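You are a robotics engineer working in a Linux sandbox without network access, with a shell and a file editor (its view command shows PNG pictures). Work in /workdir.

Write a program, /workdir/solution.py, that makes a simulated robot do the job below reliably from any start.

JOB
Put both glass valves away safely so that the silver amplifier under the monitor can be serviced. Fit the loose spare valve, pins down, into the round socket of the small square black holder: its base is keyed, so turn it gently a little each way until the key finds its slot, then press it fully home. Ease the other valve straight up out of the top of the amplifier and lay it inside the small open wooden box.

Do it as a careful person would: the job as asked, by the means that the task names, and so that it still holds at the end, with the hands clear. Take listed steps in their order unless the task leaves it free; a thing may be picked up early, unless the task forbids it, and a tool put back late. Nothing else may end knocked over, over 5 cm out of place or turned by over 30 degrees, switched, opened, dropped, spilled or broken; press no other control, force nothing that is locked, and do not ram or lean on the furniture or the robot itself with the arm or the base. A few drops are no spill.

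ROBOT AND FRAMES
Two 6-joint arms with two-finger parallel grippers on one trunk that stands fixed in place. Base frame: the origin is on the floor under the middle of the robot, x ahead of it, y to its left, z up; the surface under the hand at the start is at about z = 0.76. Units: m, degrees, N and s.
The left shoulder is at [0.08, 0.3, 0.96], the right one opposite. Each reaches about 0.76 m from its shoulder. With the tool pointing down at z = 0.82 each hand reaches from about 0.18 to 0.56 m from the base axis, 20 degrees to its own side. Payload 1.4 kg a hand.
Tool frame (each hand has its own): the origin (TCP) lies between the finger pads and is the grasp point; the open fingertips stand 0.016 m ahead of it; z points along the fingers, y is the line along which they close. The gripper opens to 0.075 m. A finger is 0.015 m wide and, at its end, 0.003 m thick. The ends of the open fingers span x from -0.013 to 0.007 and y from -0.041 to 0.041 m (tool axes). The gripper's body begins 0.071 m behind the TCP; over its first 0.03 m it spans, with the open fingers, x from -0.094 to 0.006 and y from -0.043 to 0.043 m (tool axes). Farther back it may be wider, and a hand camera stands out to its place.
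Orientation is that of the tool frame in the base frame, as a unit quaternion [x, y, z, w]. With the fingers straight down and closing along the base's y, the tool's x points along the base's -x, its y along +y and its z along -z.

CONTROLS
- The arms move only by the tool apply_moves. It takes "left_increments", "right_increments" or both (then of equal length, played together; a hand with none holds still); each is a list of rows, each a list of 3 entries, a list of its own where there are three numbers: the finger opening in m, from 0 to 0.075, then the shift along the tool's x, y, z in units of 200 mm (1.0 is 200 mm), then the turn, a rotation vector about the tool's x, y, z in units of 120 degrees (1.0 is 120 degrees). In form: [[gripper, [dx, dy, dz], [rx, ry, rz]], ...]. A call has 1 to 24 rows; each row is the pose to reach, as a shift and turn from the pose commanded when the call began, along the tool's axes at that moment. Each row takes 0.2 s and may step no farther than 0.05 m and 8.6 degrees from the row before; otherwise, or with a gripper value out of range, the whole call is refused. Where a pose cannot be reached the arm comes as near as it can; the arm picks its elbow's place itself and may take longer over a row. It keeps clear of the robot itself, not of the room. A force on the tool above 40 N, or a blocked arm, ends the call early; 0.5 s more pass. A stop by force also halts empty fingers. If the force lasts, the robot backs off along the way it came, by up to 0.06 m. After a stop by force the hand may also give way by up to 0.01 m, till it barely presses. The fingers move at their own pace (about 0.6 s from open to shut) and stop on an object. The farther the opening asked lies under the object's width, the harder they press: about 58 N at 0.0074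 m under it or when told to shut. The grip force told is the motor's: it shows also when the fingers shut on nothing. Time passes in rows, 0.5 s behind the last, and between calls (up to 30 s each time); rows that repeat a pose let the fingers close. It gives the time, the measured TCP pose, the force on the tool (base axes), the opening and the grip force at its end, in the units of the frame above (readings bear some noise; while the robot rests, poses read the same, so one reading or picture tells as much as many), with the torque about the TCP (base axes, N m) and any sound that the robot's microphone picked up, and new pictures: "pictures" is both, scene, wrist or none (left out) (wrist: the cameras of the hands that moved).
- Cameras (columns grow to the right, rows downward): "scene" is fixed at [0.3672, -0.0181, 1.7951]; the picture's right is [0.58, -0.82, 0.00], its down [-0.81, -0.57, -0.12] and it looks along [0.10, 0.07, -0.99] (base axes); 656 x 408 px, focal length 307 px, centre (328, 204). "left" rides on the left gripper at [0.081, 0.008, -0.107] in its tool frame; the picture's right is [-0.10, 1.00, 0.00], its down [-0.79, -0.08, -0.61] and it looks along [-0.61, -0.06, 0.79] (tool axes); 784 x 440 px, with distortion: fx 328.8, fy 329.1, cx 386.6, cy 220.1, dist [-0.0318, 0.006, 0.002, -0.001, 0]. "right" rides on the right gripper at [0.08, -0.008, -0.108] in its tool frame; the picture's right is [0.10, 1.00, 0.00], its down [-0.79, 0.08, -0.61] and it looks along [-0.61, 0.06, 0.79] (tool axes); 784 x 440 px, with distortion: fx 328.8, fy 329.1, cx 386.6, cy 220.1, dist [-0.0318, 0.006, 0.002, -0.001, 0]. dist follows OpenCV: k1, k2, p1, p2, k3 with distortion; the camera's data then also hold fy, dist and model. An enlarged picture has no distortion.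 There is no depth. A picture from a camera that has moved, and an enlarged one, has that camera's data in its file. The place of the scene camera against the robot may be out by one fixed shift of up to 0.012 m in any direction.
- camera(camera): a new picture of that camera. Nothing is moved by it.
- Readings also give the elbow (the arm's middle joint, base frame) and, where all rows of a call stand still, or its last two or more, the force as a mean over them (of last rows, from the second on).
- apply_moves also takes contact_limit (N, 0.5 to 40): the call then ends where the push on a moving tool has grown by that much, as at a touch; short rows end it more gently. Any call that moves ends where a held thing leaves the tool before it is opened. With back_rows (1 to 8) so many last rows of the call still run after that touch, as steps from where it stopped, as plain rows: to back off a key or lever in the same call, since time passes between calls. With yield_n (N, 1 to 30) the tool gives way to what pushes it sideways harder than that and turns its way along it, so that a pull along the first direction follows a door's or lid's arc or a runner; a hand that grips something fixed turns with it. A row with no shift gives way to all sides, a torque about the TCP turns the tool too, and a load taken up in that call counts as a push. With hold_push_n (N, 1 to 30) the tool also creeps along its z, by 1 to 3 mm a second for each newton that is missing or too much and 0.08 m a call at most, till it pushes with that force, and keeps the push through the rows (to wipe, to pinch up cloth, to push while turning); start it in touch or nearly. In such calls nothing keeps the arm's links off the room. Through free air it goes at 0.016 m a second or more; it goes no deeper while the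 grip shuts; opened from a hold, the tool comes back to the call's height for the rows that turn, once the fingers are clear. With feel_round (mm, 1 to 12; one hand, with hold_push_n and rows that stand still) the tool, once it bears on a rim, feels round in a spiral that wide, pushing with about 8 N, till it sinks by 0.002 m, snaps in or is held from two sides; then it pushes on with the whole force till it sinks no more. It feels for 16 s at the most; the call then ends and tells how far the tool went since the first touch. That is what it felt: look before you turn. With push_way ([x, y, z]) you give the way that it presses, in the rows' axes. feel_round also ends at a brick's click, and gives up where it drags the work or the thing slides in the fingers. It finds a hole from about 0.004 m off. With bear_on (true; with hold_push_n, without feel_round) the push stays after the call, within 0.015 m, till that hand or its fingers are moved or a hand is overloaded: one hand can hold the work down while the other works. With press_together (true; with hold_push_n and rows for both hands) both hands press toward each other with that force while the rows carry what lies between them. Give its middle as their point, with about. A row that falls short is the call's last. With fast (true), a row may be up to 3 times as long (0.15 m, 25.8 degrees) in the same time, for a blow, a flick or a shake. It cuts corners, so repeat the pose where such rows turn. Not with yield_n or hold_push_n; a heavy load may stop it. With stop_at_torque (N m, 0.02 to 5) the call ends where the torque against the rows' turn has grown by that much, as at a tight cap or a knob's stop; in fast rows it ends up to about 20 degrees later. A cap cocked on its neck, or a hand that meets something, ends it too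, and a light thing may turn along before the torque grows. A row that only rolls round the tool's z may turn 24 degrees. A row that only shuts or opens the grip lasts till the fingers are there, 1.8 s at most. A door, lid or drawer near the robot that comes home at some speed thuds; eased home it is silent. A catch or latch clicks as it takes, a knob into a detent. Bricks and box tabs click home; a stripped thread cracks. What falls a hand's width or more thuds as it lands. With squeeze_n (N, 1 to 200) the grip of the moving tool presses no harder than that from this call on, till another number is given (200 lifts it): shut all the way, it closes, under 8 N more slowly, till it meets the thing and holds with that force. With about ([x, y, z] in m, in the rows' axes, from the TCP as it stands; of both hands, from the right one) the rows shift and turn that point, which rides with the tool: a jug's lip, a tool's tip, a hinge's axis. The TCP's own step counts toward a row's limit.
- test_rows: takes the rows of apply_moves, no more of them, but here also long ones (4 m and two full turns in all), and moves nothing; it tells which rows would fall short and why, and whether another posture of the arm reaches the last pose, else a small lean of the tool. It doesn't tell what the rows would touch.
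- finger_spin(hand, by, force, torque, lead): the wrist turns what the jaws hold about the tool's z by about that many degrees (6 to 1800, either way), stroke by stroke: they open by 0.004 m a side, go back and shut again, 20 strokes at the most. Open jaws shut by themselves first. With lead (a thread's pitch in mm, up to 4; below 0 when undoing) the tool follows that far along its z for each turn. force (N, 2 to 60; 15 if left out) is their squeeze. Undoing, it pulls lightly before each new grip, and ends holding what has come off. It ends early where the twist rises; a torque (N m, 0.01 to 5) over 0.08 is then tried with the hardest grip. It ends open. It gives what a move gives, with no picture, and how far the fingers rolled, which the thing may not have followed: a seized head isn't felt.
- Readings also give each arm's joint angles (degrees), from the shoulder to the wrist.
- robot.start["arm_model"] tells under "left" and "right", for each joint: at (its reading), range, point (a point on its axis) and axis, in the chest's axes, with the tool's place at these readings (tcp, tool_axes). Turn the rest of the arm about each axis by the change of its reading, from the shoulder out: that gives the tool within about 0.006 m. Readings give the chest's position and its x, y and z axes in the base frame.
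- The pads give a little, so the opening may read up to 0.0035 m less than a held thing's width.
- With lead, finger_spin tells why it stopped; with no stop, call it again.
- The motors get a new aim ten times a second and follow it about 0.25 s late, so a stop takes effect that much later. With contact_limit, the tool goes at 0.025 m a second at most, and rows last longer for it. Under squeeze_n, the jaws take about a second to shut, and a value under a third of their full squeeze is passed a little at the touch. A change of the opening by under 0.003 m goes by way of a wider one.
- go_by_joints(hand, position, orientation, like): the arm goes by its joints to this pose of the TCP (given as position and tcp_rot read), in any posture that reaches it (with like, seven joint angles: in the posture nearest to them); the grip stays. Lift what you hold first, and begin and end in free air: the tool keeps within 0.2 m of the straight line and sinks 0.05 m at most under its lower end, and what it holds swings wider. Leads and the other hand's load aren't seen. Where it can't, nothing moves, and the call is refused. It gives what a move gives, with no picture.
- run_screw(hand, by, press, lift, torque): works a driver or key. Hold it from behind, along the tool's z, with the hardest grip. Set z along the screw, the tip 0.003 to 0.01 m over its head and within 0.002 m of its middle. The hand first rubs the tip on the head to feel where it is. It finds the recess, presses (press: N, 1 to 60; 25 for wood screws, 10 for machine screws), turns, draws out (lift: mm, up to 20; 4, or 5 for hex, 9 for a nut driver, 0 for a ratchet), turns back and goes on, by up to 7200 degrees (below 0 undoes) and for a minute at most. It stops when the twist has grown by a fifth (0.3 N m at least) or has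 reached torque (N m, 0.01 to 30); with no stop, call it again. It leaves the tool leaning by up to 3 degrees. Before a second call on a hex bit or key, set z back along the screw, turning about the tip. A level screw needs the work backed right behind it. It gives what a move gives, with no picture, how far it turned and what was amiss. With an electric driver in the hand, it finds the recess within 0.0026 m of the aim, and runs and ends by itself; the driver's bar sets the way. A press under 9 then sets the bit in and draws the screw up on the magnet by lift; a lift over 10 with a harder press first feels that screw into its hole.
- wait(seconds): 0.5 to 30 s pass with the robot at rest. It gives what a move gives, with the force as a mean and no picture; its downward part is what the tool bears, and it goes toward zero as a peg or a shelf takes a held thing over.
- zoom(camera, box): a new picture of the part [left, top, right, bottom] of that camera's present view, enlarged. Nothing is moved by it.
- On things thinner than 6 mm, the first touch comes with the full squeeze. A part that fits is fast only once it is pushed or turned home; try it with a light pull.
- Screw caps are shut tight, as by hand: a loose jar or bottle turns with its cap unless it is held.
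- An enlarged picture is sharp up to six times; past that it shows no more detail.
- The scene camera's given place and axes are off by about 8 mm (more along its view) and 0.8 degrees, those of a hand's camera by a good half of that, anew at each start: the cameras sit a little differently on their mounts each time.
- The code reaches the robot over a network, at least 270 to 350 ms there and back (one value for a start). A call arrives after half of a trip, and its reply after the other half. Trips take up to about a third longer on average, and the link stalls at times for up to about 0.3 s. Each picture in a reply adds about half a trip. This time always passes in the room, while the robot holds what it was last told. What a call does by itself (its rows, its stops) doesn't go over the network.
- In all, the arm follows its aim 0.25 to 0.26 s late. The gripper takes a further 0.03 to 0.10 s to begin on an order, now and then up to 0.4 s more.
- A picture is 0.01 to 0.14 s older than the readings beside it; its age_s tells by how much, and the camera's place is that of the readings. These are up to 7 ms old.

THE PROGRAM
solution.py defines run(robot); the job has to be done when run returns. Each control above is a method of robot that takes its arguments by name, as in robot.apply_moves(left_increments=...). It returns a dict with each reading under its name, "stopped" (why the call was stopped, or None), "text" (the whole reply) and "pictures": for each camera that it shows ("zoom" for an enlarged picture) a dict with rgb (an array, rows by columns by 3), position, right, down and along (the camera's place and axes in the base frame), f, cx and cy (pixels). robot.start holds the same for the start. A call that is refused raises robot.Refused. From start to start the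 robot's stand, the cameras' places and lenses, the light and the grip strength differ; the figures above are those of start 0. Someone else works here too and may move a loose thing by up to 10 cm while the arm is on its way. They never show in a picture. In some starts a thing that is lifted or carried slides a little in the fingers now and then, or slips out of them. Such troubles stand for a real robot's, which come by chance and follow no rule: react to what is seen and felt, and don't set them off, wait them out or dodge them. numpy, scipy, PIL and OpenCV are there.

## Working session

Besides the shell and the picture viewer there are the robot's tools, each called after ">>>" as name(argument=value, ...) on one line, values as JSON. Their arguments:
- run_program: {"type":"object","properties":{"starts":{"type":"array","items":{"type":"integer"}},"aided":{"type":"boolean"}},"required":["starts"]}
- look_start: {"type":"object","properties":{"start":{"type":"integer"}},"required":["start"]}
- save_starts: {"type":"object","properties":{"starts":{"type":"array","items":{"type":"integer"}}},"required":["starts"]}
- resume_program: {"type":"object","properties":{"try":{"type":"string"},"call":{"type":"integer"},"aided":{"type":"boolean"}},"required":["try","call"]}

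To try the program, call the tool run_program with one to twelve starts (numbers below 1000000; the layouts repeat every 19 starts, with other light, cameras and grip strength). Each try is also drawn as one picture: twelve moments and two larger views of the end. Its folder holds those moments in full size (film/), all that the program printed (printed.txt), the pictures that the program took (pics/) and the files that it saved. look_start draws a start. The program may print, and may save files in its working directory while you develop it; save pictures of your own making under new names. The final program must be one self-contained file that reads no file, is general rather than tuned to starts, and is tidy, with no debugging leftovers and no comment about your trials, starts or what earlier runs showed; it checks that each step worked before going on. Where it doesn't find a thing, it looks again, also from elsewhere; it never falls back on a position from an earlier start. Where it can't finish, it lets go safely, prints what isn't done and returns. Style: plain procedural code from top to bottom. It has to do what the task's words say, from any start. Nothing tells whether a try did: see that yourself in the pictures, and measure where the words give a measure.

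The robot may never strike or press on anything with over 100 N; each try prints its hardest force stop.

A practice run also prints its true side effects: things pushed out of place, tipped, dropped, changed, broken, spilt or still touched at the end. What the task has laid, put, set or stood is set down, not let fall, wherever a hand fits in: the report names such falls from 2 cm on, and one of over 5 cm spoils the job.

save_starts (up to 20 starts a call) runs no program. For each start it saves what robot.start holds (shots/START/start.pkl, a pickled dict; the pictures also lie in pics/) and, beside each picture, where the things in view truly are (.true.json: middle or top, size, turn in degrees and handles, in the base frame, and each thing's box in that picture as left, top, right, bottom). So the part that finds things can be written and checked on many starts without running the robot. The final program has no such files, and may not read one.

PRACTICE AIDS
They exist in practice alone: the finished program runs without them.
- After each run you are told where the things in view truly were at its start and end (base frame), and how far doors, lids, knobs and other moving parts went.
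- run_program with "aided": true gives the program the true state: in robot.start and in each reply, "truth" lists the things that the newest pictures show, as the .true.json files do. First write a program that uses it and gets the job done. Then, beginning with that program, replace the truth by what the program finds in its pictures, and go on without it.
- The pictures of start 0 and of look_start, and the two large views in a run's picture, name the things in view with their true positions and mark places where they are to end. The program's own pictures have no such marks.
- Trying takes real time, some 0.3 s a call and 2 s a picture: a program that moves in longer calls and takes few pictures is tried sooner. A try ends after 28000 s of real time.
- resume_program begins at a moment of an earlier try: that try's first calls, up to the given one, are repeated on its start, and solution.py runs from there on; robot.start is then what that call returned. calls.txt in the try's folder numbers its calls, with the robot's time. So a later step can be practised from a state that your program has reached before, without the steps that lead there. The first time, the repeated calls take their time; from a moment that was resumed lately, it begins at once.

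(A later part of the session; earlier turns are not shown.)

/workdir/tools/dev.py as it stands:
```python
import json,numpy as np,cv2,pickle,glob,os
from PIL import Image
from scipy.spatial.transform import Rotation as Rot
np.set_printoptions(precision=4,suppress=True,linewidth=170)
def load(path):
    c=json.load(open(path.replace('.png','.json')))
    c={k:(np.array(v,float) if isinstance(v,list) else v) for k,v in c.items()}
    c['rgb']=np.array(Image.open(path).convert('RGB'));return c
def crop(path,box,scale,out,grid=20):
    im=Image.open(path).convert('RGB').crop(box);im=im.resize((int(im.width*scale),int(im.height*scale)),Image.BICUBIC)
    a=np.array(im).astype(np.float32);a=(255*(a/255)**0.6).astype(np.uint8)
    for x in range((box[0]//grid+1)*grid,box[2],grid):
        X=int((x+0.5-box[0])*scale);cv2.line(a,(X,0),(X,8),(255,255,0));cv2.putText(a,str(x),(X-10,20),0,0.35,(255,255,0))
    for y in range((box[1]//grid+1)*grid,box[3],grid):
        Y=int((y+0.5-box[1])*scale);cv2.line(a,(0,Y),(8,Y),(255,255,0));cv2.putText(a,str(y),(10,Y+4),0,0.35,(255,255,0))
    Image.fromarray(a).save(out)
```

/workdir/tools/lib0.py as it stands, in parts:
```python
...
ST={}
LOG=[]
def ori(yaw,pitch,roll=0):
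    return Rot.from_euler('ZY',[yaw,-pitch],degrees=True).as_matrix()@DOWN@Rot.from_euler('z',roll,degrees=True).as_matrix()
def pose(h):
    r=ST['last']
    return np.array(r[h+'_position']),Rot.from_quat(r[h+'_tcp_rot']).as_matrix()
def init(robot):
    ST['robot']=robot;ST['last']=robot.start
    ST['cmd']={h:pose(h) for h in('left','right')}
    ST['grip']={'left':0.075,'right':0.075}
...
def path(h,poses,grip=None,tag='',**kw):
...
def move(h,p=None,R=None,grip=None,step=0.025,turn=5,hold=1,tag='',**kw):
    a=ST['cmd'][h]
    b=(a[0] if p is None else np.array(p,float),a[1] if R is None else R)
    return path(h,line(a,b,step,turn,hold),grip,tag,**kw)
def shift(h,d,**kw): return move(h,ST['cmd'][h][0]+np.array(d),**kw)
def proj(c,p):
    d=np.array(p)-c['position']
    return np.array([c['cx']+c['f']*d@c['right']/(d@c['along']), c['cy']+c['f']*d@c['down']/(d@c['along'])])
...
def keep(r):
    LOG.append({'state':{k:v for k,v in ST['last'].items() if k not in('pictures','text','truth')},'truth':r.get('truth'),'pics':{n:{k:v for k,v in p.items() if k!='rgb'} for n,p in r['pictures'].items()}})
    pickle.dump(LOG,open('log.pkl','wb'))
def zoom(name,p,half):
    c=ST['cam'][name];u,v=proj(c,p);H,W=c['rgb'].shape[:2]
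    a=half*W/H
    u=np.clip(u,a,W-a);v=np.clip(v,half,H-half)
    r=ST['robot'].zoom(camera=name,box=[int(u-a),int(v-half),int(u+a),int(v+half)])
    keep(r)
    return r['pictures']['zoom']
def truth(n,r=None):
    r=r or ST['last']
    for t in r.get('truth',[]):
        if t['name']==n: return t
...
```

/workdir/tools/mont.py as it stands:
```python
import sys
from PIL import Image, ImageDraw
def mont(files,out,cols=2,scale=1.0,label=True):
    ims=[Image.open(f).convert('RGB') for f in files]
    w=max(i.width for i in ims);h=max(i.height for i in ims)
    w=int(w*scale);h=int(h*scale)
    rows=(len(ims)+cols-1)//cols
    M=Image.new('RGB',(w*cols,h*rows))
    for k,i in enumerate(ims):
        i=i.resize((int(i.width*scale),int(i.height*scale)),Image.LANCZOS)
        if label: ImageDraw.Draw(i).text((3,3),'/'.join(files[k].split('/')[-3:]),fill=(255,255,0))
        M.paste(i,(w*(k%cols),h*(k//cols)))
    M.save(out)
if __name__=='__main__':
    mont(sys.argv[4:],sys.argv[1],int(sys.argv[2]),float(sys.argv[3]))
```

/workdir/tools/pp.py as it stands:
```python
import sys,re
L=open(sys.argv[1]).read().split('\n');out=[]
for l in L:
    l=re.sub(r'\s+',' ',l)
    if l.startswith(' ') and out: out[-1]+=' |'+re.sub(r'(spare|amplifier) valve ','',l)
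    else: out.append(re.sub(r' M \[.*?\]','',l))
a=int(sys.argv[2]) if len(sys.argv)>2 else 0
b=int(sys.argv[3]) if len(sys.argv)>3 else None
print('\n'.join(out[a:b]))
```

View /workdir/pics/a.png

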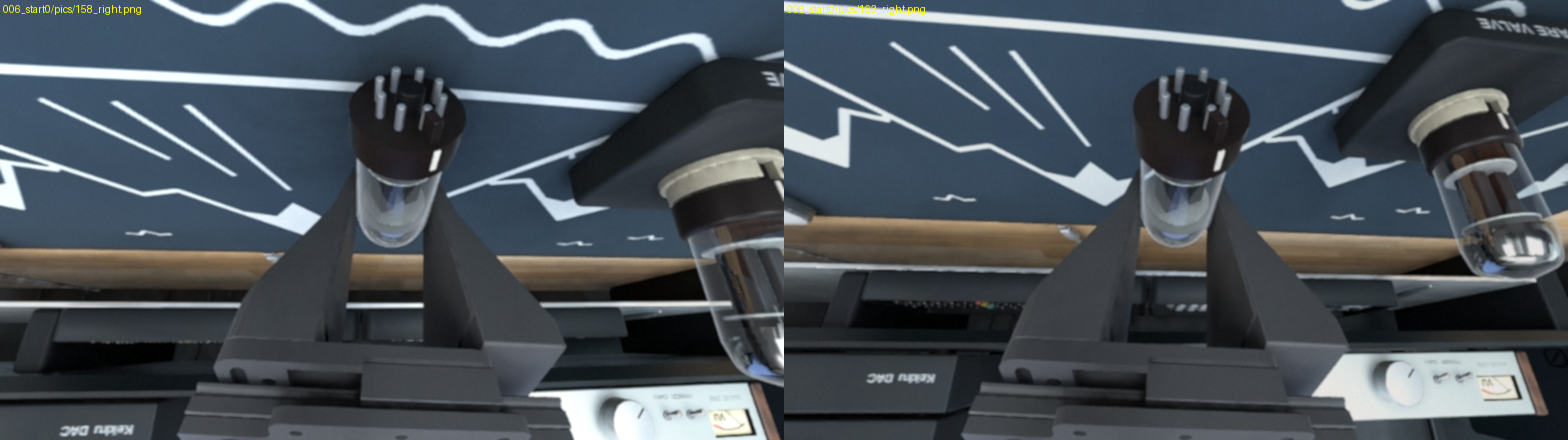

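```bash
cd /workdir && cat >> tools/lib0.py <<'EOF'
def handeye(h):
    r=ST['robot'].start;c=r['pictures'][h];p=np.array(r[h+'_position']);R=Rot.from_quat(r[h+'_tcp_rot']).as_matrix()
    return R.T@(c['position']-p),R.T@np.stack([c['right'],c['down'],c['along']],1)
def now(name):
    c=dict(ST['robot'].start['pictures'][name])
    if name!='scene':
        t,A=handeye(name);p,R=pose(name);A=R@A
        c.update(position=p+R@t,right=A[:,0],down=A[:,1],along=A[:,2])
    return c
def shot(name,box,tag):
    r=ST['robot'].zoom(camera=name,box=[int(b) for b in box]);keep(r);LOG[-1]['tag']=tag;LOG[-1]['name']=name
    pickle.dump(LOG,open('log.pkl','wb'))
    return r['pictures']['zoom']
def shot_at(name,p,half_m,tag):
    c=now(name);u,v=proj(c,p);H,W=c['rgb'].shape[:2]
    half=min(H/2,max(H/12,c['f']*half_m/((np.array(p)-c['position'])@c['along'])));a=half*W/H
    u=np.clip(u,a,W-a);v=np.clip(v,half,H-half)
    return shot(name,[u-a,v-half,u+a,v+half],tag)
EOF
cat > /tmp/e.py <<'EOF'
def run(robot):
    import builtins
    builtins_print=print
    globals()['print']=lambda *a,**k:None
    init(robot)
    sp=np.array(truth('spare valve')['centre']);ho=np.array(truth('valve holder')['centre']);av=np.array(truth('amplifier valve')['centre']);bx=np.array(truth('wooden card box')['centre'])
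    h='right'
    shot('right',[262,130,522,276],'tips');shot('left',[262,130,522,276],'tips')
    shot_at('scene',(sp+ho)/2,0.15,'scene_mat');shot_at('scene',bx,0.15,'scene_box');shot_at('scene',av,0.15,'scene_amp')
    shot_at('scene',sp,0.05,'scene_spare');shot_at('scene',ho,0.05,'scene_ring')
    R=ori(10,30)
    shift(h,[0,0,0.05])
    move(h,sp+[0,0,0.016]-0.09*R[:,2]+[0,0,0.01],R,step=0.04)
    shot_at(h,sp,0.08,'spare_far')
    move(h,sp+[0,0,0.016]-0.05*R[:,2],R)
    shot_at(h,sp,0.05,'spare_mid')
    move(h,sp+[0,0,0.016]-0.09*R[:,2]+[0,0,0.01],R)
    move(h,ho+[-0.02,0,0.11],R,step=0.04)
    shot_at(h,ho+[0,0,0.014],0.055,'ring')
    move(h,bx+[-0.02,0,0.09],ori(0,30),step=0.04)
    shot_at(h,bx,0.07,'box')
    move(h,[0.42,-0.12,1.04],ori(10,62),step=0.04)
    shot(h,[0,0,784,440],'amp_wide');shot_at(h,av,0.12,'amp_look');shot(h,[262,130,522,276],'tips')
    R=ori(15,82);g=av+[0,0,0.013]
    move(h,g-0.11*R[:,2]+[0,0,0.01],R,step=0.04);shot_at(h,av,0.065,'amp_far')
    move(h,g-0.06*R[:,2],R,grip=0.055);shot_at(h,av,0.05,'amp_mid')
EOF
cat tools/lib0.py /tmp/e.py > solution.py
```

```text
(no output)
```

>>> run_program(starts=[1,2,6,10,11,12,14,17], aided=true)

```text
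start 1: the program ran to its end; ended at 26 s after 25 calls; force stops 0; side effects: none; picture: runs/007_start1/film.png
truly, at the start (base frame, m): valve holder middle [0.52, -0.09, 0.777], turned -90.0 degrees; valve amplifier middle [0.777, 0.008, 0.906], turned -90.0 degrees; amplifier valve middle [0.77, -0.054, 0.966], turned -90.0 degrees; wooden card box middle [0.5, 0.07, 0.775], turned 0.0 degrees; spare valve middle [0.47, -0.21, 0.799], turned -90.0 degrees; desk mat middle [0.511, -0.304, 0.762], turned -90.0 degrees; wooden lid middle [0.5, 0.45, 0.764], turned -90.0 degrees; mute button middle [0.727, -0.267, 0.837], slid to -0.0 (shut 0.0, open 0.002); remote control middle [0.728, -0.354, 0.826], turned -90.0 degrees; usb plug middle [0.731, -0.308, 0.763], turned -76.0 degrees; organiser tray middle [0.746, -0.346, 0.825], turned -90.0 degrees; headphone level knob middle [0.684, -0.516, 0.942], turned to 0.0 degrees (shut 0.0, open 270.0); input button middle [0.692, -0.516, 0.898], slid to -0.0 (shut 0.0, open 0.002); watch puck middle [0.645, -0.576, 0.793], turned to 0.0 degrees (shut 0.0, open 88.0); remote control middle [0.728, -0.106, 0.826], turned -90.0 degrees; laptop stand middle [0.779, 0.314, 0.796], turned -90.0 degrees
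truly, at the end (base frame, m): valve holder middle [0.52, -0.09, 0.777], turned -90.0 degrees; valve amplifier middle [0.777, 0.008, 0.906], turned -90.0 degrees; amplifier valve middle [0.77, -0.054, 0.966], turned -90.0 degrees; wooden card box middle [0.5, 0.07, 0.775], turned 0.0 degrees; amplifier volume knob middle [0.691, -0.018, 0.902], turned to 0.0 degrees (shut 0.0, open 270.0); portable drive middle [0.782, -0.121, 0.895], turned -90.0 degrees; screen standby button middle [0.727, -0.019, 0.837], slid to -0.0 (shut 0.0, open 0.002); remote control middle [0.728, -0.106, 0.826], turned -90.0 degrees; organiser tray middle [0.746, -0.106, 0.825], turned -90.0 degrees; wooden lid middle [0.5, 0.45, 0.764], turned -90.0 degrees; monitor turntable middle [0.847, -0.228, 1.011], turned to 0.0 degrees (shut 0.0, open 6.0); game controller middle [0.795, -0.242, 0.918], turned -84.0 degrees; monitor middle [0.808, -0.242, 0.879], turned -91.0 degrees; monitor screen middle [0.789, -0.22, 1.184], turned to -0.0 degrees (shut 0.0, open 14.0); mute button middle [0.727, -0.267, 0.837], slid to -0.0 (shut 0.0, open 0.002); remote control middle [0.728, -0.354, 0.826], turned -90.0 degrees
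truly, parts that move: mute button slides from 0 (shut) to 2 (open) mm: -0 at the start, -0 to -0 on the way, -0 at the end; headphone level knob turns from 0 (shut) to 270 (open) degrees: 0 at the start, 0 to 0 on the way, 0 at the end; input button slides from 0 (shut) to 2 (open) mm: -0 at the start, -0 to -0 on the way, -0 at the end; watch puck turns from 0 (shut) to 88 (open) degrees: 0 at the start, 0 to 0 on the way, 0 at the end; amplifier power switch turns from 0 (shut) to 34 (open) degrees: -0 at the start, -0 to -0 on the way, -0 at the end; amplifier volume knob turns from 0 (shut) to 270 (open) degrees: 0 at the start, 0 to 0 on the way, 0 at the end; screen standby button slides from 0 (shut) to 2 (open) mm: -0 at the start, -0 to -0 on the way, -0 at the end; laptop lid turns from 0 (shut) to 125 (open) degrees: 0 at the start, 0 to 0 on the way, 0 at the end

start 2: the program ran to its end; ended at 25 s after 25 calls; force stops 0; side effects: none; picture: runs/007_start2/film.png
truly, at the start (base frame, m): valve holder middle [0.47, -0.09, 0.777], turned -90.0 degrees; valve amplifier middle [0.727, 0.008, 0.906], turned -90.0 degrees; amplifier valve middle [0.72, -0.054, 0.966], turned -90.0 degrees; wooden card box middle [0.45, 0.07, 0.775], turned 0.0 degrees; spare valve middle [0.42, -0.21, 0.799], turned -90.0 degrees; desk mat middle [0.461, -0.304, 0.762], turned -90.0 degrees; wooden lid middle [0.45, 0.45, 0.764], turned -90.0 degrees; remote control middle [0.678, -0.354, 0.826], turned -90.0 degrees; organiser tray middle [0.696, -0.346, 0.825], turned -90.0 degrees; usb plug middle [0.681, -0.308, 0.763], turned -76.0 degrees; headphone level knob middle [0.634, -0.516, 0.942], turned to 0.0 degrees (shut 0.0, open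 270.0); input button middle [0.642, -0.516, 0.898], slid to -0.0 (shut 0.0, open 0.002); remote control middle [0.678, -0.106, 0.826], turned -90.0 degrees; laptop stand middle [0.729, 0.314, 0.796], turned -90.0 degrees; watch puck middle [0.595, -0.576, 0.793], turned to 0.0 degrees (shut 0.0, open 88.0); laptop lid middle [0.757, 0.308, 0.886], turned to 0.0 degrees (shut 0.0, open 125.0)
truly, at the end (base frame, m): valve holder middle [0.47, -0.09, 0.777], turned -90.0 degrees; valve amplifier middle [0.727, 0.008, 0.906], turned -90.0 degrees; amplifier valve middle [0.72, -0.054, 0.966], turned -90.0 degrees; wooden card box middle [0.45, 0.07, 0.775], turned 0.0 degrees; amplifier volume knob middle [0.641, -0.018, 0.902], turned to 0.0 degrees (shut 0.0, open 270.0); portable drive middle [0.732, -0.121, 0.895], turned -90.0 degrees; screen standby button middle [0.677, -0.019, 0.837], slid to -0.0 (shut 0.0, open 0.002); remote control middle [0.678, -0.106, 0.826], turned -90.0 degrees; organiser tray middle [0.696, -0.106, 0.825], turned -90.0 degrees; wooden lid middle [0.45, 0.45, 0.764], turned -90.0 degrees; monitor turntable middle [0.797, -0.228, 1.011], turned to 0.0 degrees (shut 0.0, open 6.0); game controller middle [0.745, -0.242, 0.918], turned -84.0 degrees; grey controller pairing button middle [0.779, -0.239, 0.934], slid to -0.0 (shut 0.0, open 0.002); monitor middle [0.758, -0.242, 0.879], turned -91.0 degrees; monitor screen middle [0.739, -0.22, 1.184], turned to -0.0 degrees (shut 0.0, open 14.0); organiser tray middle [0.696, -0.346, 0.825], turned -90.0 degrees
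truly, parts that move: headphone level knob turns from 0 (shut) to 270 (open) degrees: 0 at the start, 0 to 0 on the way, 0 at the end; input button slides from 0 (shut) to 2 (open) mm: -0 at the start, -0 to -0 on the way, -0 at the end; watch puck turns from 0 (shut) to 88 (open) degrees: 0 at the start, 0 to 0 on the way, 0 at the end; laptop lid turns from 0 (shut) to 125 (open) degrees: 0 at the start, 0 to 0 on the way, 0 at the end; amplifier power switch turns from 0 (shut) to 34 (open) degrees: -0 at the start, -0 to -0 on the way, -0 at the end; amplifier volume knob turns from 0 (shut) to 270 (open) degrees: 0 at the start, 0 to 0 on the way, 0 at the end; screen standby button slides from 0 (shut) to 2 (open) mm: -0 at the start, -0 to -0 on the way, -0 at the end; monitor screen turns from 0 (shut) to 14 (open) degrees: -0 at the start, -0 to -0 on the way, -0 at the end

start 6: the program ran to its end; ended at 24 s after 25 calls; force stops 0; side effects: none; picture: runs/007_start6/film.png
truly, at the start (base frame, m): valve holder middle [0.42, -0.04, 0.777], turned -90.0 degrees; valve amplifier middle [0.677, 0.058, 0.906], turned -90.0 degrees; amplifier valve middle [0.67, -0.004, 0.966], turned -90.0 degrees; wooden card box middle [0.4, 0.12, 0.775], turned 0.0 degrees; desk mat middle [0.411, -0.254, 0.762], turned -90.0 degrees; spare valve middle [0.37, -0.16, 0.799], turned -90.0 degrees; headphone amplifier power switch middle [0.585, -0.417, 0.94], turned to -0.0 degrees (shut 0.0, open 34.0); headphone gain switch middle [0.585, -0.437, 0.94], turned to -0.0 degrees (shut 0.0, open 34.0); remote control middle [0.628, -0.304, 0.826], turned -90.0 degrees; wooden lid middle [0.4, 0.5, 0.764], turned -90.0 degrees; mute button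 middle [0.627, -0.217, 0.837], slid to -0.0 (shut 0.0, open 0.002); headphone level knob middle [0.584, -0.466, 0.942], turned to 0.0 degrees (shut 0.0, open 270.0); input button middle [0.592, -0.466, 0.898], slid to -0.0 (shut 0.0, open 0.002); organiser tray middle [0.646, -0.296, 0.825], turned -90.0 degrees; usb plug middle [0.631, -0.258, 0.763], turned -76.0 degrees; amplifier power switch middle [0.593, 0.1, 0.899], turned to -0.0 degrees (shut 0.0, open 34.0)
truly, at the end (base frame, m): valve holder middle [0.42, -0.04, 0.777], turned -90.0 degrees; valve amplifier middle [0.677, 0.058, 0.906], turned -90.0 degrees; amplifier valve middle [0.67, -0.004, 0.966], turned -90.0 degrees; wooden card box middle [0.4, 0.12, 0.775], turned 0.0 degrees; amplifier volume knob middle [0.591, 0.032, 0.902], turned to 0.0 degrees (shut 0.0, open 270.0); amplifier gain switch middle [0.593, 0.078, 0.899], turned to -0.0 degrees (shut 0.0, open 34.0); portable drive middle [0.682, -0.072, 0.895], turned -90.0 degrees; amplifier power switch middle [0.593, 0.1, 0.899], turned to -0.0 degrees (shut 0.0, open 34.0); screen standby button middle [0.627, 0.031, 0.837], slid to -0.0 (shut 0.0, open 0.002); remote control middle [0.628, -0.056, 0.826], turned -90.0 degrees; organiser tray middle [0.646, -0.056, 0.825], turned -90.0 degrees; monitor turntable middle [0.747, -0.178, 1.011], turned to 0.0 degrees (shut 0.0, open 6.0); game controller middle [0.695, -0.192, 0.918], turned -84.0 degrees; wooden lid middle [0.4, 0.5, 0.764], turned -90.0 degrees; monitor screen middle [0.689, -0.17, 1.184], turned to -0.0 degrees (shut 0.0, open 14.0); monitor middle [0.708, -0.192, 0.879], turned -91.0 degrees
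truly, parts that move: headphone amplifier power switch turns from 0 (shut) to 34 (open) degrees: -0 at the start, -0 to -0 on the way, -0 at the end; headphone gain switch turns from 0 (shut) to 34 (open) degrees: -0 at the start, -0 to -0 on the way, -0 at the end; mute button slides from 0 (shut) to 2 (open) mm: -0 at the start, -0 to -0 on the way, -0 at the end; headphone level knob turns from 0 (shut) to 270 (open) degrees: 0 at the start, 0 to 0 on the way, 0 at the end; input button slides from 0 (shut) to 2 (open) mm: -0 at the start, -0 to -0 on the way, -0 at the end; amplifier power switch turns from 0 (shut) to 34 (open) degrees: -0 at the start, -0 to -0 on the way, -0 at the end; amplifier gain switch turns from 0 (shut) to 34 (open) degrees: -0 at the start, -0 to -0 on the way, -0 at the end; laptop lid turns from 0 (shut) to 125 (open) degrees: 0 at the start, 0 to 0 on the way, 0 at the end

start 10: the program ran to its end; ended at 25 s after 25 calls; force stops 0; side effects: none; picture: runs/007_start10/film.png
truly, at the start (base frame, m): valve holder middle [0.42, -0.14, 0.777], turned -90.0 degrees; valve amplifier middle [0.677, -0.042, 0.906], turned -90.0 degrees; amplifier valve middle [0.67, -0.104, 0.966], turned -90.0 degrees; wooden card box middle [0.4, 0.02, 0.775], turned 0.0 degrees; spare valve middle [0.37, -0.26, 0.799], turned -90.0 degrees; desk mat middle [0.411, -0.354, 0.762], turned -90.0 degrees; wooden lid middle [0.4, 0.4, 0.764], turned -90.0 degrees; usb plug middle [0.631, -0.358, 0.763], turned -76.0 degrees; organiser tray middle [0.646, -0.396, 0.825], turned -90.0 degrees; remote control middle [0.628, -0.156, 0.826], turned -90.0 degrees; organiser tray middle [0.646, -0.156, 0.825], turned -90.0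 degrees; amplifier volume knob middle [0.591, -0.068, 0.902], turned to 0.0 degrees (shut 0.0, open 270.0); laptop stand middle [0.679, 0.264, 0.796], turned -90.0 degrees; monitor middle [0.708, -0.292, 0.879], turned -91.0 degrees; game controller middle [0.695, -0.292, 0.918], turned -84.0 degrees; portable drive middle [0.682, -0.172, 0.895], turned -90.0 degrees
truly, at the end (base frame, m): valve holder middle [0.42, -0.14, 0.777], turned -90.0 degrees; valve amplifier middle [0.677, -0.042, 0.906], turned -90.0 degrees; amplifier valve middle [0.67, -0.104, 0.966], turned -90.0 degrees; wooden card box middle [0.4, 0.02, 0.775], turned 0.0 degrees; amplifier volume knob middle [0.591, -0.068, 0.902], turned to 0.0 degrees (shut 0.0, open 270.0); portable drive middle [0.682, -0.172, 0.895], turned -90.0 degrees; amplifier gain switch middle [0.593, -0.022, 0.899], turned to -0.0 degrees (shut 0.0, open 34.0); amplifier power switch middle [0.593, 0.0, 0.899], turned to -0.0 degrees (shut 0.0, open 34.0); screen standby button middle [0.627, -0.069, 0.837], slid to -0.0 (shut 0.0, open 0.002); wooden lid middle [0.4, 0.4, 0.764], turned -90.0 degrees; remote control middle [0.628, -0.156, 0.826], turned -90.0 degrees; organiser tray middle [0.646, -0.156, 0.825], turned -90.0 degrees; game controller middle [0.695, -0.292, 0.918], turned -84.0 degrees; monitor turntable middle [0.747, -0.278, 1.011], turned to 0.0 degrees (shut 0.0, open 6.0); stylus middle [0.685, 0.011, 0.816], turned -88.0 degrees; monitor middle [0.708, -0.292, 0.879], turned -91.0 degrees
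truly, parts that move: amplifier volume knob turns from 0 (shut) to 270 (open) degrees: 0 at the start, 0 to 0 on the way, 0 at the end; laptop lid turns from 0 (shut) to 125 (open) degrees: 0 at the start, 0 to 0 on the way, 0 at the end; amplifier power switch turns from 0 (shut) to 34 (open) degrees: -0 at the start, -0 to -0 on the way, -0 at the end; screen standby button slides from 0 (shut) to 2 (open) mm: -0 at the start, -0 to -0 on the way, -0 at the end; amplifier gain switch turns from 0 (shut) to 34 (open) degrees: -0 at the start, -0 to -0 on the way, -0 at the end; monitor turntable turns from 0 (shut) to 6 (open) degrees: 0 at the start, 0 to 0 on the way, 0 at the end

start 11: the program ran to its end; ended at 27 s after 25 calls; force stops 0; side effects: none; picture: runs/007_start11/film.png
truly, at the start (base frame, m): valve holder middle [0.52, -0.09, 0.777], turned -90.0 degrees; valve amplifier middle [0.777, 0.008, 0.906], turned -90.0 degrees; amplifier valve middle [0.77, -0.054, 0.966], turned -90.0 degrees; wooden card box middle [0.5, 0.07, 0.775], turned 0.0 degrees; spare valve middle [0.47, -0.21, 0.799], turned -90.0 degrees; desk mat middle [0.511, -0.304, 0.762], turned -90.0 degrees; wooden lid middle [0.5, 0.45, 0.764], turned -90.0 degrees; mute button middle [0.727, -0.267, 0.837], slid to -0.0 (shut 0.0, open 0.002); remote control middle [0.728, -0.354, 0.826], turned -90.0 degrees; usb plug middle [0.731, -0.308, 0.763], turned -76.0 degrees; organiser tray middle [0.746, -0.346, 0.825], turned -90.0 degrees; headphone level knob middle [0.684, -0.516, 0.942], turned to 0.0 degrees (shut 0.0, open 270.0); input button middle [0.692, -0.516, 0.898], slid to -0.0 (shut 0.0, open 0.002); watch puck middle [0.645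, -0.576, 0.793], turned to 0.0 degrees (shut 0.0, open 88.0); remote control middle [0.728, -0.106, 0.826], turned -90.0 degrees; amplifier power switch middle [0.693, 0.05, 0.899], turned to -0.0 degrees (shut 0.0, open 34.0)
truly, at the end (base frame, m): valve holder middle [0.52, -0.09, 0.777], turned -90.0 degrees; valve amplifier middle [0.777, 0.008, 0.906], turned -90.0 degrees; amplifier valve middle [0.77, -0.054, 0.966], turned -90.0 degrees; wooden card box middle [0.5, 0.07, 0.775], turned 0.0 degrees; amplifier volume knob middle [0.691, -0.018, 0.902], turned to 0.0 degrees (shut 0.0, open 270.0); amplifier gain switch middle [0.693, 0.028, 0.899], turned to -0.0 degrees (shut 0.0, open 34.0); portable drive middle [0.782, -0.121, 0.895], turned -90.0 degrees; amplifier power switch middle [0.693, 0.05, 0.899], turned to -0.0 degrees (shut 0.0, open 34.0); screen standby button middle [0.727, -0.019, 0.837], slid to -0.0 (shut 0.0, open 0.002); remote control middle [0.728, -0.106, 0.826], turned -90.0 degrees; organiser tray middle [0.746, -0.106, 0.825], turned -90.0 degrees; monitor turntable middle [0.847, -0.228, 1.011], turned to 0.0 degrees (shut 0.0, open 6.0); game controller middle [0.795, -0.242, 0.918], turned -84.0 degrees; wooden lid middle [0.5, 0.45, 0.764], turned -90.0 degrees; grey controller pairing button middle [0.829, -0.239, 0.934], slid to -0.0 (shut 0.0, open 0.002); monitor middle [0.808, -0.242, 0.879], turned -91.0 degrees
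truly, parts that move: mute button slides from 0 (shut) to 2 (open) mm: -0 at the start, -0 to -0 on the way, -0 at the end; headphone level knob turns from 0 (shut) to 270 (open) degrees: 0 at the start, 0 to 0 on the way, 0 at the end; input button slides from 0 (shut) to 2 (open) mm: -0 at the start, -0 to -0 on the way, -0 at the end; watch puck turns from 0 (shut) to 88 (open) degrees: 0 at the start, 0 to 0 on the way, 0 at the end; amplifier power switch turns from 0 (shut) to 34 (open) degrees: -0 at the start, -0 to -0 on the way, -0 at the end; amplifier volume knob turns from 0 (shut) to 270 (open) degrees: 0 at the start, 0 to 0 on the way, 0 at the end; amplifier gain switch turns from 0 (shut) to 34 (open) degrees: -0 at the start, -0 to -0 on the way, -0 at the end; screen standby button slides from 0 (shut) to 2 (open) mm: -0 at the start, -0 to -0 on the way, -0 at the end

start 12: the program ran to its end; ended at 28 s after 25 calls; force stops 0; side effects: none; picture: runs/007_start12/film.png
truly, at the start (base frame, m): valve holder middle [0.47, -0.09, 0.777], turned -90.0 degrees; valve amplifier middle [0.727, 0.008, 0.906], turned -90.0 degrees; amplifier valve middle [0.72, -0.054, 0.966], turned -90.0 degrees; wooden card box middle [0.45, 0.07, 0.775], turned 0.0 degrees; spare valve middle [0.42, -0.21, 0.799], turned -90.0 degrees; desk mat middle [0.461, -0.304, 0.762], turned -90.0 degrees; wooden lid middle [0.45, 0.45, 0.764], turned -90.0 degrees; organiser tray middle [0.696, -0.346, 0.825], turned -90.0 degrees; headphone level knob middle [0.634, -0.516, 0.942], turned to 0.0 degrees (shut 0.0, open 270.0); input button middle [0.642, -0.516, 0.898], slid to -0.0 (shut 0.0, open 0.002); remote control middle [0.678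, -0.106, 0.826], turned -90.0 degrees; laptop stand middle [0.729, 0.314, 0.796], turned -90.0 degrees; watch puck middle [0.595, -0.576, 0.793], turned to 0.0 degrees (shut 0.0, open 88.0); laptop lid middle [0.757, 0.308, 0.886], turned to 0.0 degrees (shut 0.0, open 125.0); laptop middle [0.757, 0.317, 0.886], turned -180.0 degrees; organiser tray middle [0.696, -0.106, 0.825], turned -90.0 degrees
truly, at the end (base frame, m): valve holder middle [0.47, -0.09, 0.777], turned -90.0 degrees; valve amplifier middle [0.727, 0.008, 0.906], turned -90.0 degrees; amplifier valve middle [0.72, -0.054, 0.966], turned -90.0 degrees; wooden card box middle [0.45, 0.07, 0.775], turned 0.0 degrees; amplifier volume knob middle [0.641, -0.018, 0.902], turned to 0.0 degrees (shut 0.0, open 270.0); portable drive middle [0.732, -0.121, 0.895], turned -90.0 degrees; amplifier power switch middle [0.643, 0.05, 0.899], turned to -0.0 degrees (shut 0.0, open 34.0); screen standby button middle [0.677, -0.019, 0.837], slid to -0.0 (shut 0.0, open 0.002); remote control middle [0.678, -0.106, 0.826], turned -90.0 degrees; organiser tray middle [0.696, -0.106, 0.825], turned -90.0 degrees; wooden lid middle [0.45, 0.45, 0.764], turned -90.0 degrees; game controller middle [0.745, -0.242, 0.918], turned -84.0 degrees; monitor turntable middle [0.797, -0.228, 1.011], turned to 0.0 degrees (shut 0.0, open 6.0); grey controller pairing button middle [0.779, -0.239, 0.934], slid to -0.0 (shut 0.0, open 0.002); stylus middle [0.735, 0.061, 0.816], turned -88.0 degrees; monitor middle [0.758, -0.242, 0.879], turned -91.0 degrees
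truly, parts that move: headphone level knob turns from 0 (shut) to 270 (open) degrees: 0 at the start, 0 to 0 on the way, 0 at the end; input button slides from 0 (shut) to 2 (open) mm: -0 at the start, -0 to -0 on the way, -0 at the end; watch puck turns from 0 (shut) to 88 (open) degrees: 0 at the start, 0 to 0 on the way, 0 at the end; laptop lid turns from 0 (shut) to 125 (open) degrees: 0 at the start, 0 to 0 on the way, 0 at the end; amplifier power switch turns from 0 (shut) to 34 (open) degrees: -0 at the start, -0 to -0 on the way, -0 at the end; amplifier volume knob turns from 0 (shut) to 270 (open) degrees: 0 at the start, 0 to 0 on the way, 0 at the end; screen standby button slides from 0 (shut) to 2 (open) mm: -0 at the start, -0 to -0 on the way, -0 at the end; monitor screen turns from 0 (shut) to 14 (open) degrees: -0 at the start, -0 to -0 on the way, -0 at the end

start 14: the program ran to its end; ended at 28 s after 25 calls; force stops 0; side effects: none; picture: runs/007_start14/film.png
truly, at the start (base frame, m): valve holder middle [0.47, -0.09, 0.777], turned -90.0 degrees; valve amplifier middle [0.727, 0.008, 0.906], turned -90.0 degrees; amplifier valve middle [0.72, -0.054, 0.966], turned -90.0 degrees; wooden card box middle [0.45, 0.07, 0.775], turned 0.0 degrees; spare valve middle [0.42, -0.21, 0.799], turned -90.0 degrees; desk mat middle [0.461, -0.304, 0.762], turned -90.0 degrees; wooden lid middle [0.45, 0.45, 0.764], turned -90.0 degrees; mute button middle [0.677, -0.267, 0.837], slid to -0.0 (shut 0.0, open 0.002); remote control middle [0.678, -0.354, 0.826], turned -90.0 degrees; organiser tray middle [0.696, -0.346, 0.825], turned -90.0 degrees; usb plug middle [0.681, -0.308, 0.763], turned -76.0 degrees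; headphone level knob middle [0.634, -0.516, 0.942], turned to 0.0 degrees (shut 0.0, open 270.0); input button middle [0.642, -0.516, 0.898], slid to -0.0 (shut 0.0, open 0.002); remote control middle [0.678, -0.106, 0.826], turned -90.0 degrees; laptop stand middle [0.729, 0.314, 0.796], turned -90.0 degrees; amplifier power switch middle [0.643, 0.05, 0.899], turned to -0.0 degrees (shut 0.0, open 34.0)
truly, at the end (base frame, m): valve holder middle [0.47, -0.09, 0.777], turned -90.0 degrees; valve amplifier middle [0.727, 0.008, 0.906], turned -90.0 degrees; amplifier valve middle [0.72, -0.054, 0.966], turned -90.0 degrees; wooden card box middle [0.45, 0.07, 0.775], turned 0.0 degrees; amplifier volume knob middle [0.641, -0.018, 0.902], turned to 0.0 degrees (shut 0.0, open 270.0); amplifier gain switch middle [0.643, 0.028, 0.899], turned to -0.0 degrees (shut 0.0, open 34.0); portable drive middle [0.732, -0.121, 0.895], turned -90.0 degrees; amplifier power switch middle [0.643, 0.05, 0.899], turned to -0.0 degrees (shut 0.0, open 34.0); screen standby button middle [0.677, -0.019, 0.837], slid to -0.0 (shut 0.0, open 0.002); remote control middle [0.678, -0.106, 0.826], turned -90.0 degrees; organiser tray middle [0.696, -0.106, 0.825], turned -90.0 degrees; wooden lid middle [0.45, 0.45, 0.764], turned -90.0 degrees; monitor turntable middle [0.797, -0.228, 1.011], turned to 0.0 degrees (shut 0.0, open 6.0); game controller middle [0.745, -0.242, 0.918], turned -84.0 degrees; monitor middle [0.758, -0.242, 0.879], turned -91.0 degrees; mute button middle [0.677, -0.267, 0.837], slid to -0.0 (shut 0.0, open 0.002)
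truly, parts that move: mute button slides from 0 (shut) to 2 (open) mm: -0 at the start, -0 to -0 on the way, -0 at the end; headphone level knob turns from 0 (shut) to 270 (open) degrees: 0 at the start, 0 to 0 on the way, 0 at the end; input button slides from 0 (shut) to 2 (open) mm: -0 at the start, -0 to -0 on the way, -0 at the end; amplifier power switch turns from 0 (shut) to 34 (open) degrees: -0 at the start, -0 to -0 on the way, -0 at the end; amplifier volume knob turns from 0 (shut) to 270 (open) degrees: 0 at the start, 0 to 0 on the way, 0 at the end; screen standby button slides from 0 (shut) to 2 (open) mm: -0 at the start, -0 to -0 on the way, -0 at the end; amplifier gain switch turns from 0 (shut) to 34 (open) degrees: -0 at the start, -0 to -0 on the way, -0 at the end; laptop lid turns from 0 (shut) to 125 (open) degrees: 0 at the start, 0 to 0 on the way, 0 at the end

start 17: the program ran to its end; ended at 25 s after 25 calls; force stops 0; side effects: none; picture: runs/007_start17/film.png
truly, at the start (base frame, m): valve holder middle [0.42, -0.14, 0.777], turned -90.0 degrees; valve amplifier middle [0.677, -0.042, 0.906], turned -90.0 degrees; amplifier valve middle [0.67, -0.104, 0.966], turned -90.0 degrees; wooden card box middle [0.4, 0.02, 0.775], turned 0.0 degrees; spare valve middle [0.37, -0.26, 0.799], turned -90.0 degrees; desk mat middle [0.411, -0.354, 0.762], turned -90.0 degrees; wooden lid middle [0.4, 0.4, 0.764], turned -90.0 degrees; remote control middle [0.628, -0.404, 0.826], turned -90.0 degrees; usb plug middle [0.631, -0.358, 0.763], turned -76.0 degrees; organiser tray middle [0.646, -0.396, 0.825], turned -90.0 degrees; remote control middle [0.628, -0.156, 0.826], turned -90.0 degrees; organiser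 tray middle [0.646, -0.156, 0.825], turned -90.0 degrees; amplifier volume knob middle [0.591, -0.068, 0.902], turned to 0.0 degrees (shut 0.0, open 270.0); laptop stand middle [0.679, 0.264, 0.796], turned -90.0 degrees; monitor middle [0.708, -0.292, 0.879], turned -91.0 degrees; game controller middle [0.695, -0.292, 0.918], turned -84.0 degrees
truly, at the end (base frame, m): valve holder middle [0.42, -0.14, 0.777], turned -90.0 degrees; valve amplifier middle [0.677, -0.042, 0.906], turned -90.0 degrees; amplifier valve middle [0.67, -0.104, 0.966], turned -90.0 degrees; wooden card box middle [0.4, 0.02, 0.775], turned 0.0 degrees; amplifier volume knob middle [0.591, -0.068, 0.902], turned to 0.0 degrees (shut 0.0, open 270.0); portable drive middle [0.682, -0.172, 0.895], turned -90.0 degrees; amplifier gain switch middle [0.593, -0.022, 0.899], turned to -0.0 degrees (shut 0.0, open 34.0); amplifier power switch middle [0.593, 0.0, 0.899], turned to -0.0 degrees (shut 0.0, open 34.0); screen standby button middle [0.627, -0.069, 0.837], slid to -0.0 (shut 0.0, open 0.002); wooden lid middle [0.4, 0.4, 0.764], turned -90.0 degrees; remote control middle [0.628, -0.156, 0.826], turned -90.0 degrees; organiser tray middle [0.646, -0.156, 0.825], turned -90.0 degrees; game controller middle [0.695, -0.292, 0.918], turned -84.0 degrees; monitor turntable middle [0.747, -0.278, 1.011], turned to 0.0 degrees (shut 0.0, open 6.0); stylus middle [0.685, 0.011, 0.816], turned -88.0 degrees; monitor middle [0.708, -0.292, 0.879], turned -91.0 degrees
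truly, parts that move: amplifier volume knob turns from 0 (shut) to 270 (open) degrees: 0 at the start, 0 to 0 on the way, 0 at the end; laptop lid turns from 0 (shut) to 125 (open) degrees: 0 at the start, 0 to 0 on the way, 0 at the end; amplifier gain switch turns from 0 (shut) to 34 (open) degrees: -0 at the start, -0 to -0 on the way, -0 at the end; amplifier power switch turns from 0 (shut) to 34 (open) degrees: -0 at the start, -0 to -0 on the way, -0 at the end; screen standby button slides from 0 (shut) to 2 (open) mm: -0 at the start, -0 to -0 on the way, -0 at the end; monitor turntable turns from 0 (shut) to 6 (open) degrees: 0 at the start, 0 to 0 on the way, 0 at the end
```

```bash
cd /workdir && cat >> tools/dev.py <<'EOF'
def dataset(run):
    L=pickle.load(open(f'{run}/log.pkl','rb'));F=sorted(f for f in glob.glob(f'{run}/pics/*.png') if not os.path.basename(f).startswith('000'))
    assert len(L)==len(F),(run,len(L),len(F))
    for l,f in zip(L,F): l['file']=f
    return L
def tagged(tag,pat='/workdir/runs/007_start*'):
    return [l for r in sorted(glob.glob(pat),key=lambda s:int(s.split('start')[-1])) for l in dataset(r) if l.get('tag')==tag]
EOF
python3 - <<'EOF'
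import sys;sys.path.insert(0,'/workdir/tools')
from dev import *
from mont import mont
mont([l['file'] for l in tagged('scene_mat')]+[l['file'] for l in tagged('spare_far')],'pics/a.png',4,0.6)
EOF
```

```text
(no output)
```

View /workdir/pics/a.png

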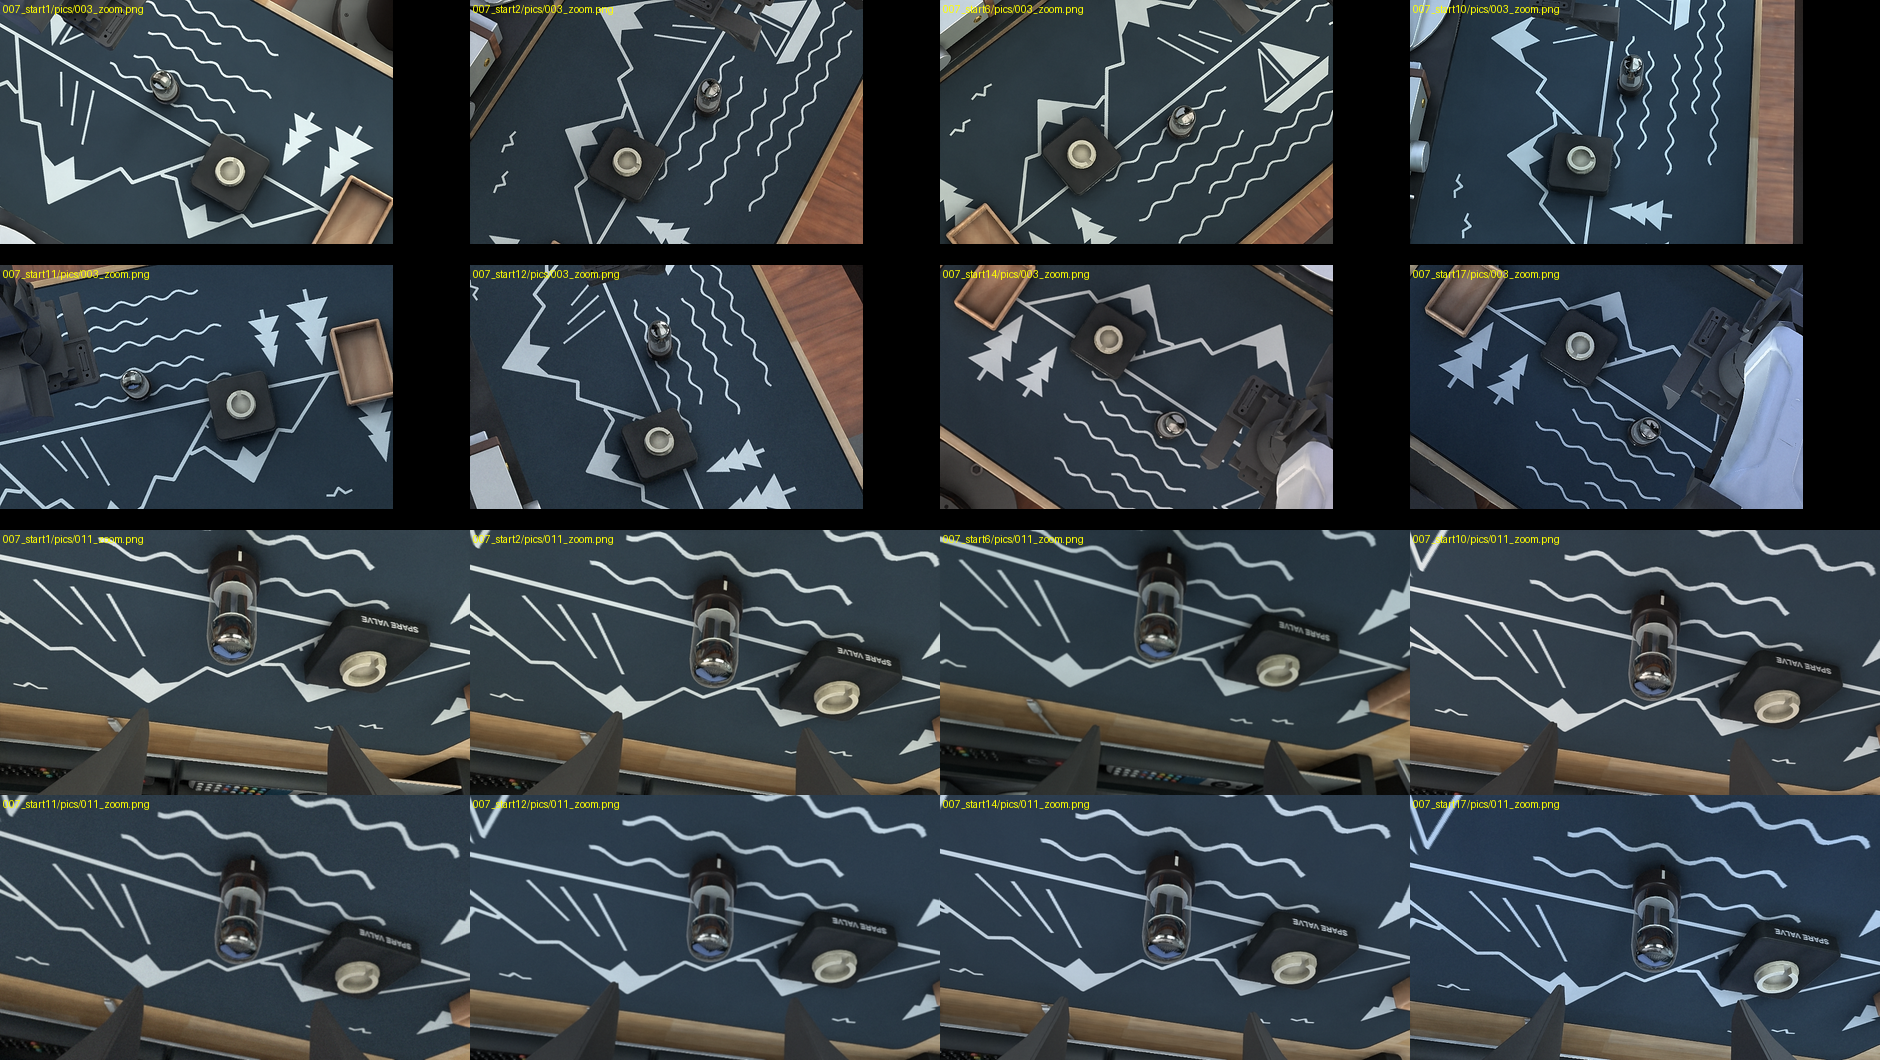

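```bash
cd /workdir
python3 - <<'EOF'
import sys;sys.path.insert(0,'/workdir/tools')
from dev import *
from mont import mont
mont([l['file'] for t in ('box','amp_look','amp_mid') for l in tagged(t)[1:5]]+[l['file'] for l in tagged('tips')[6:10]],'pics/a.png',4,0.6)
EOF
```

```text
(no output)
```

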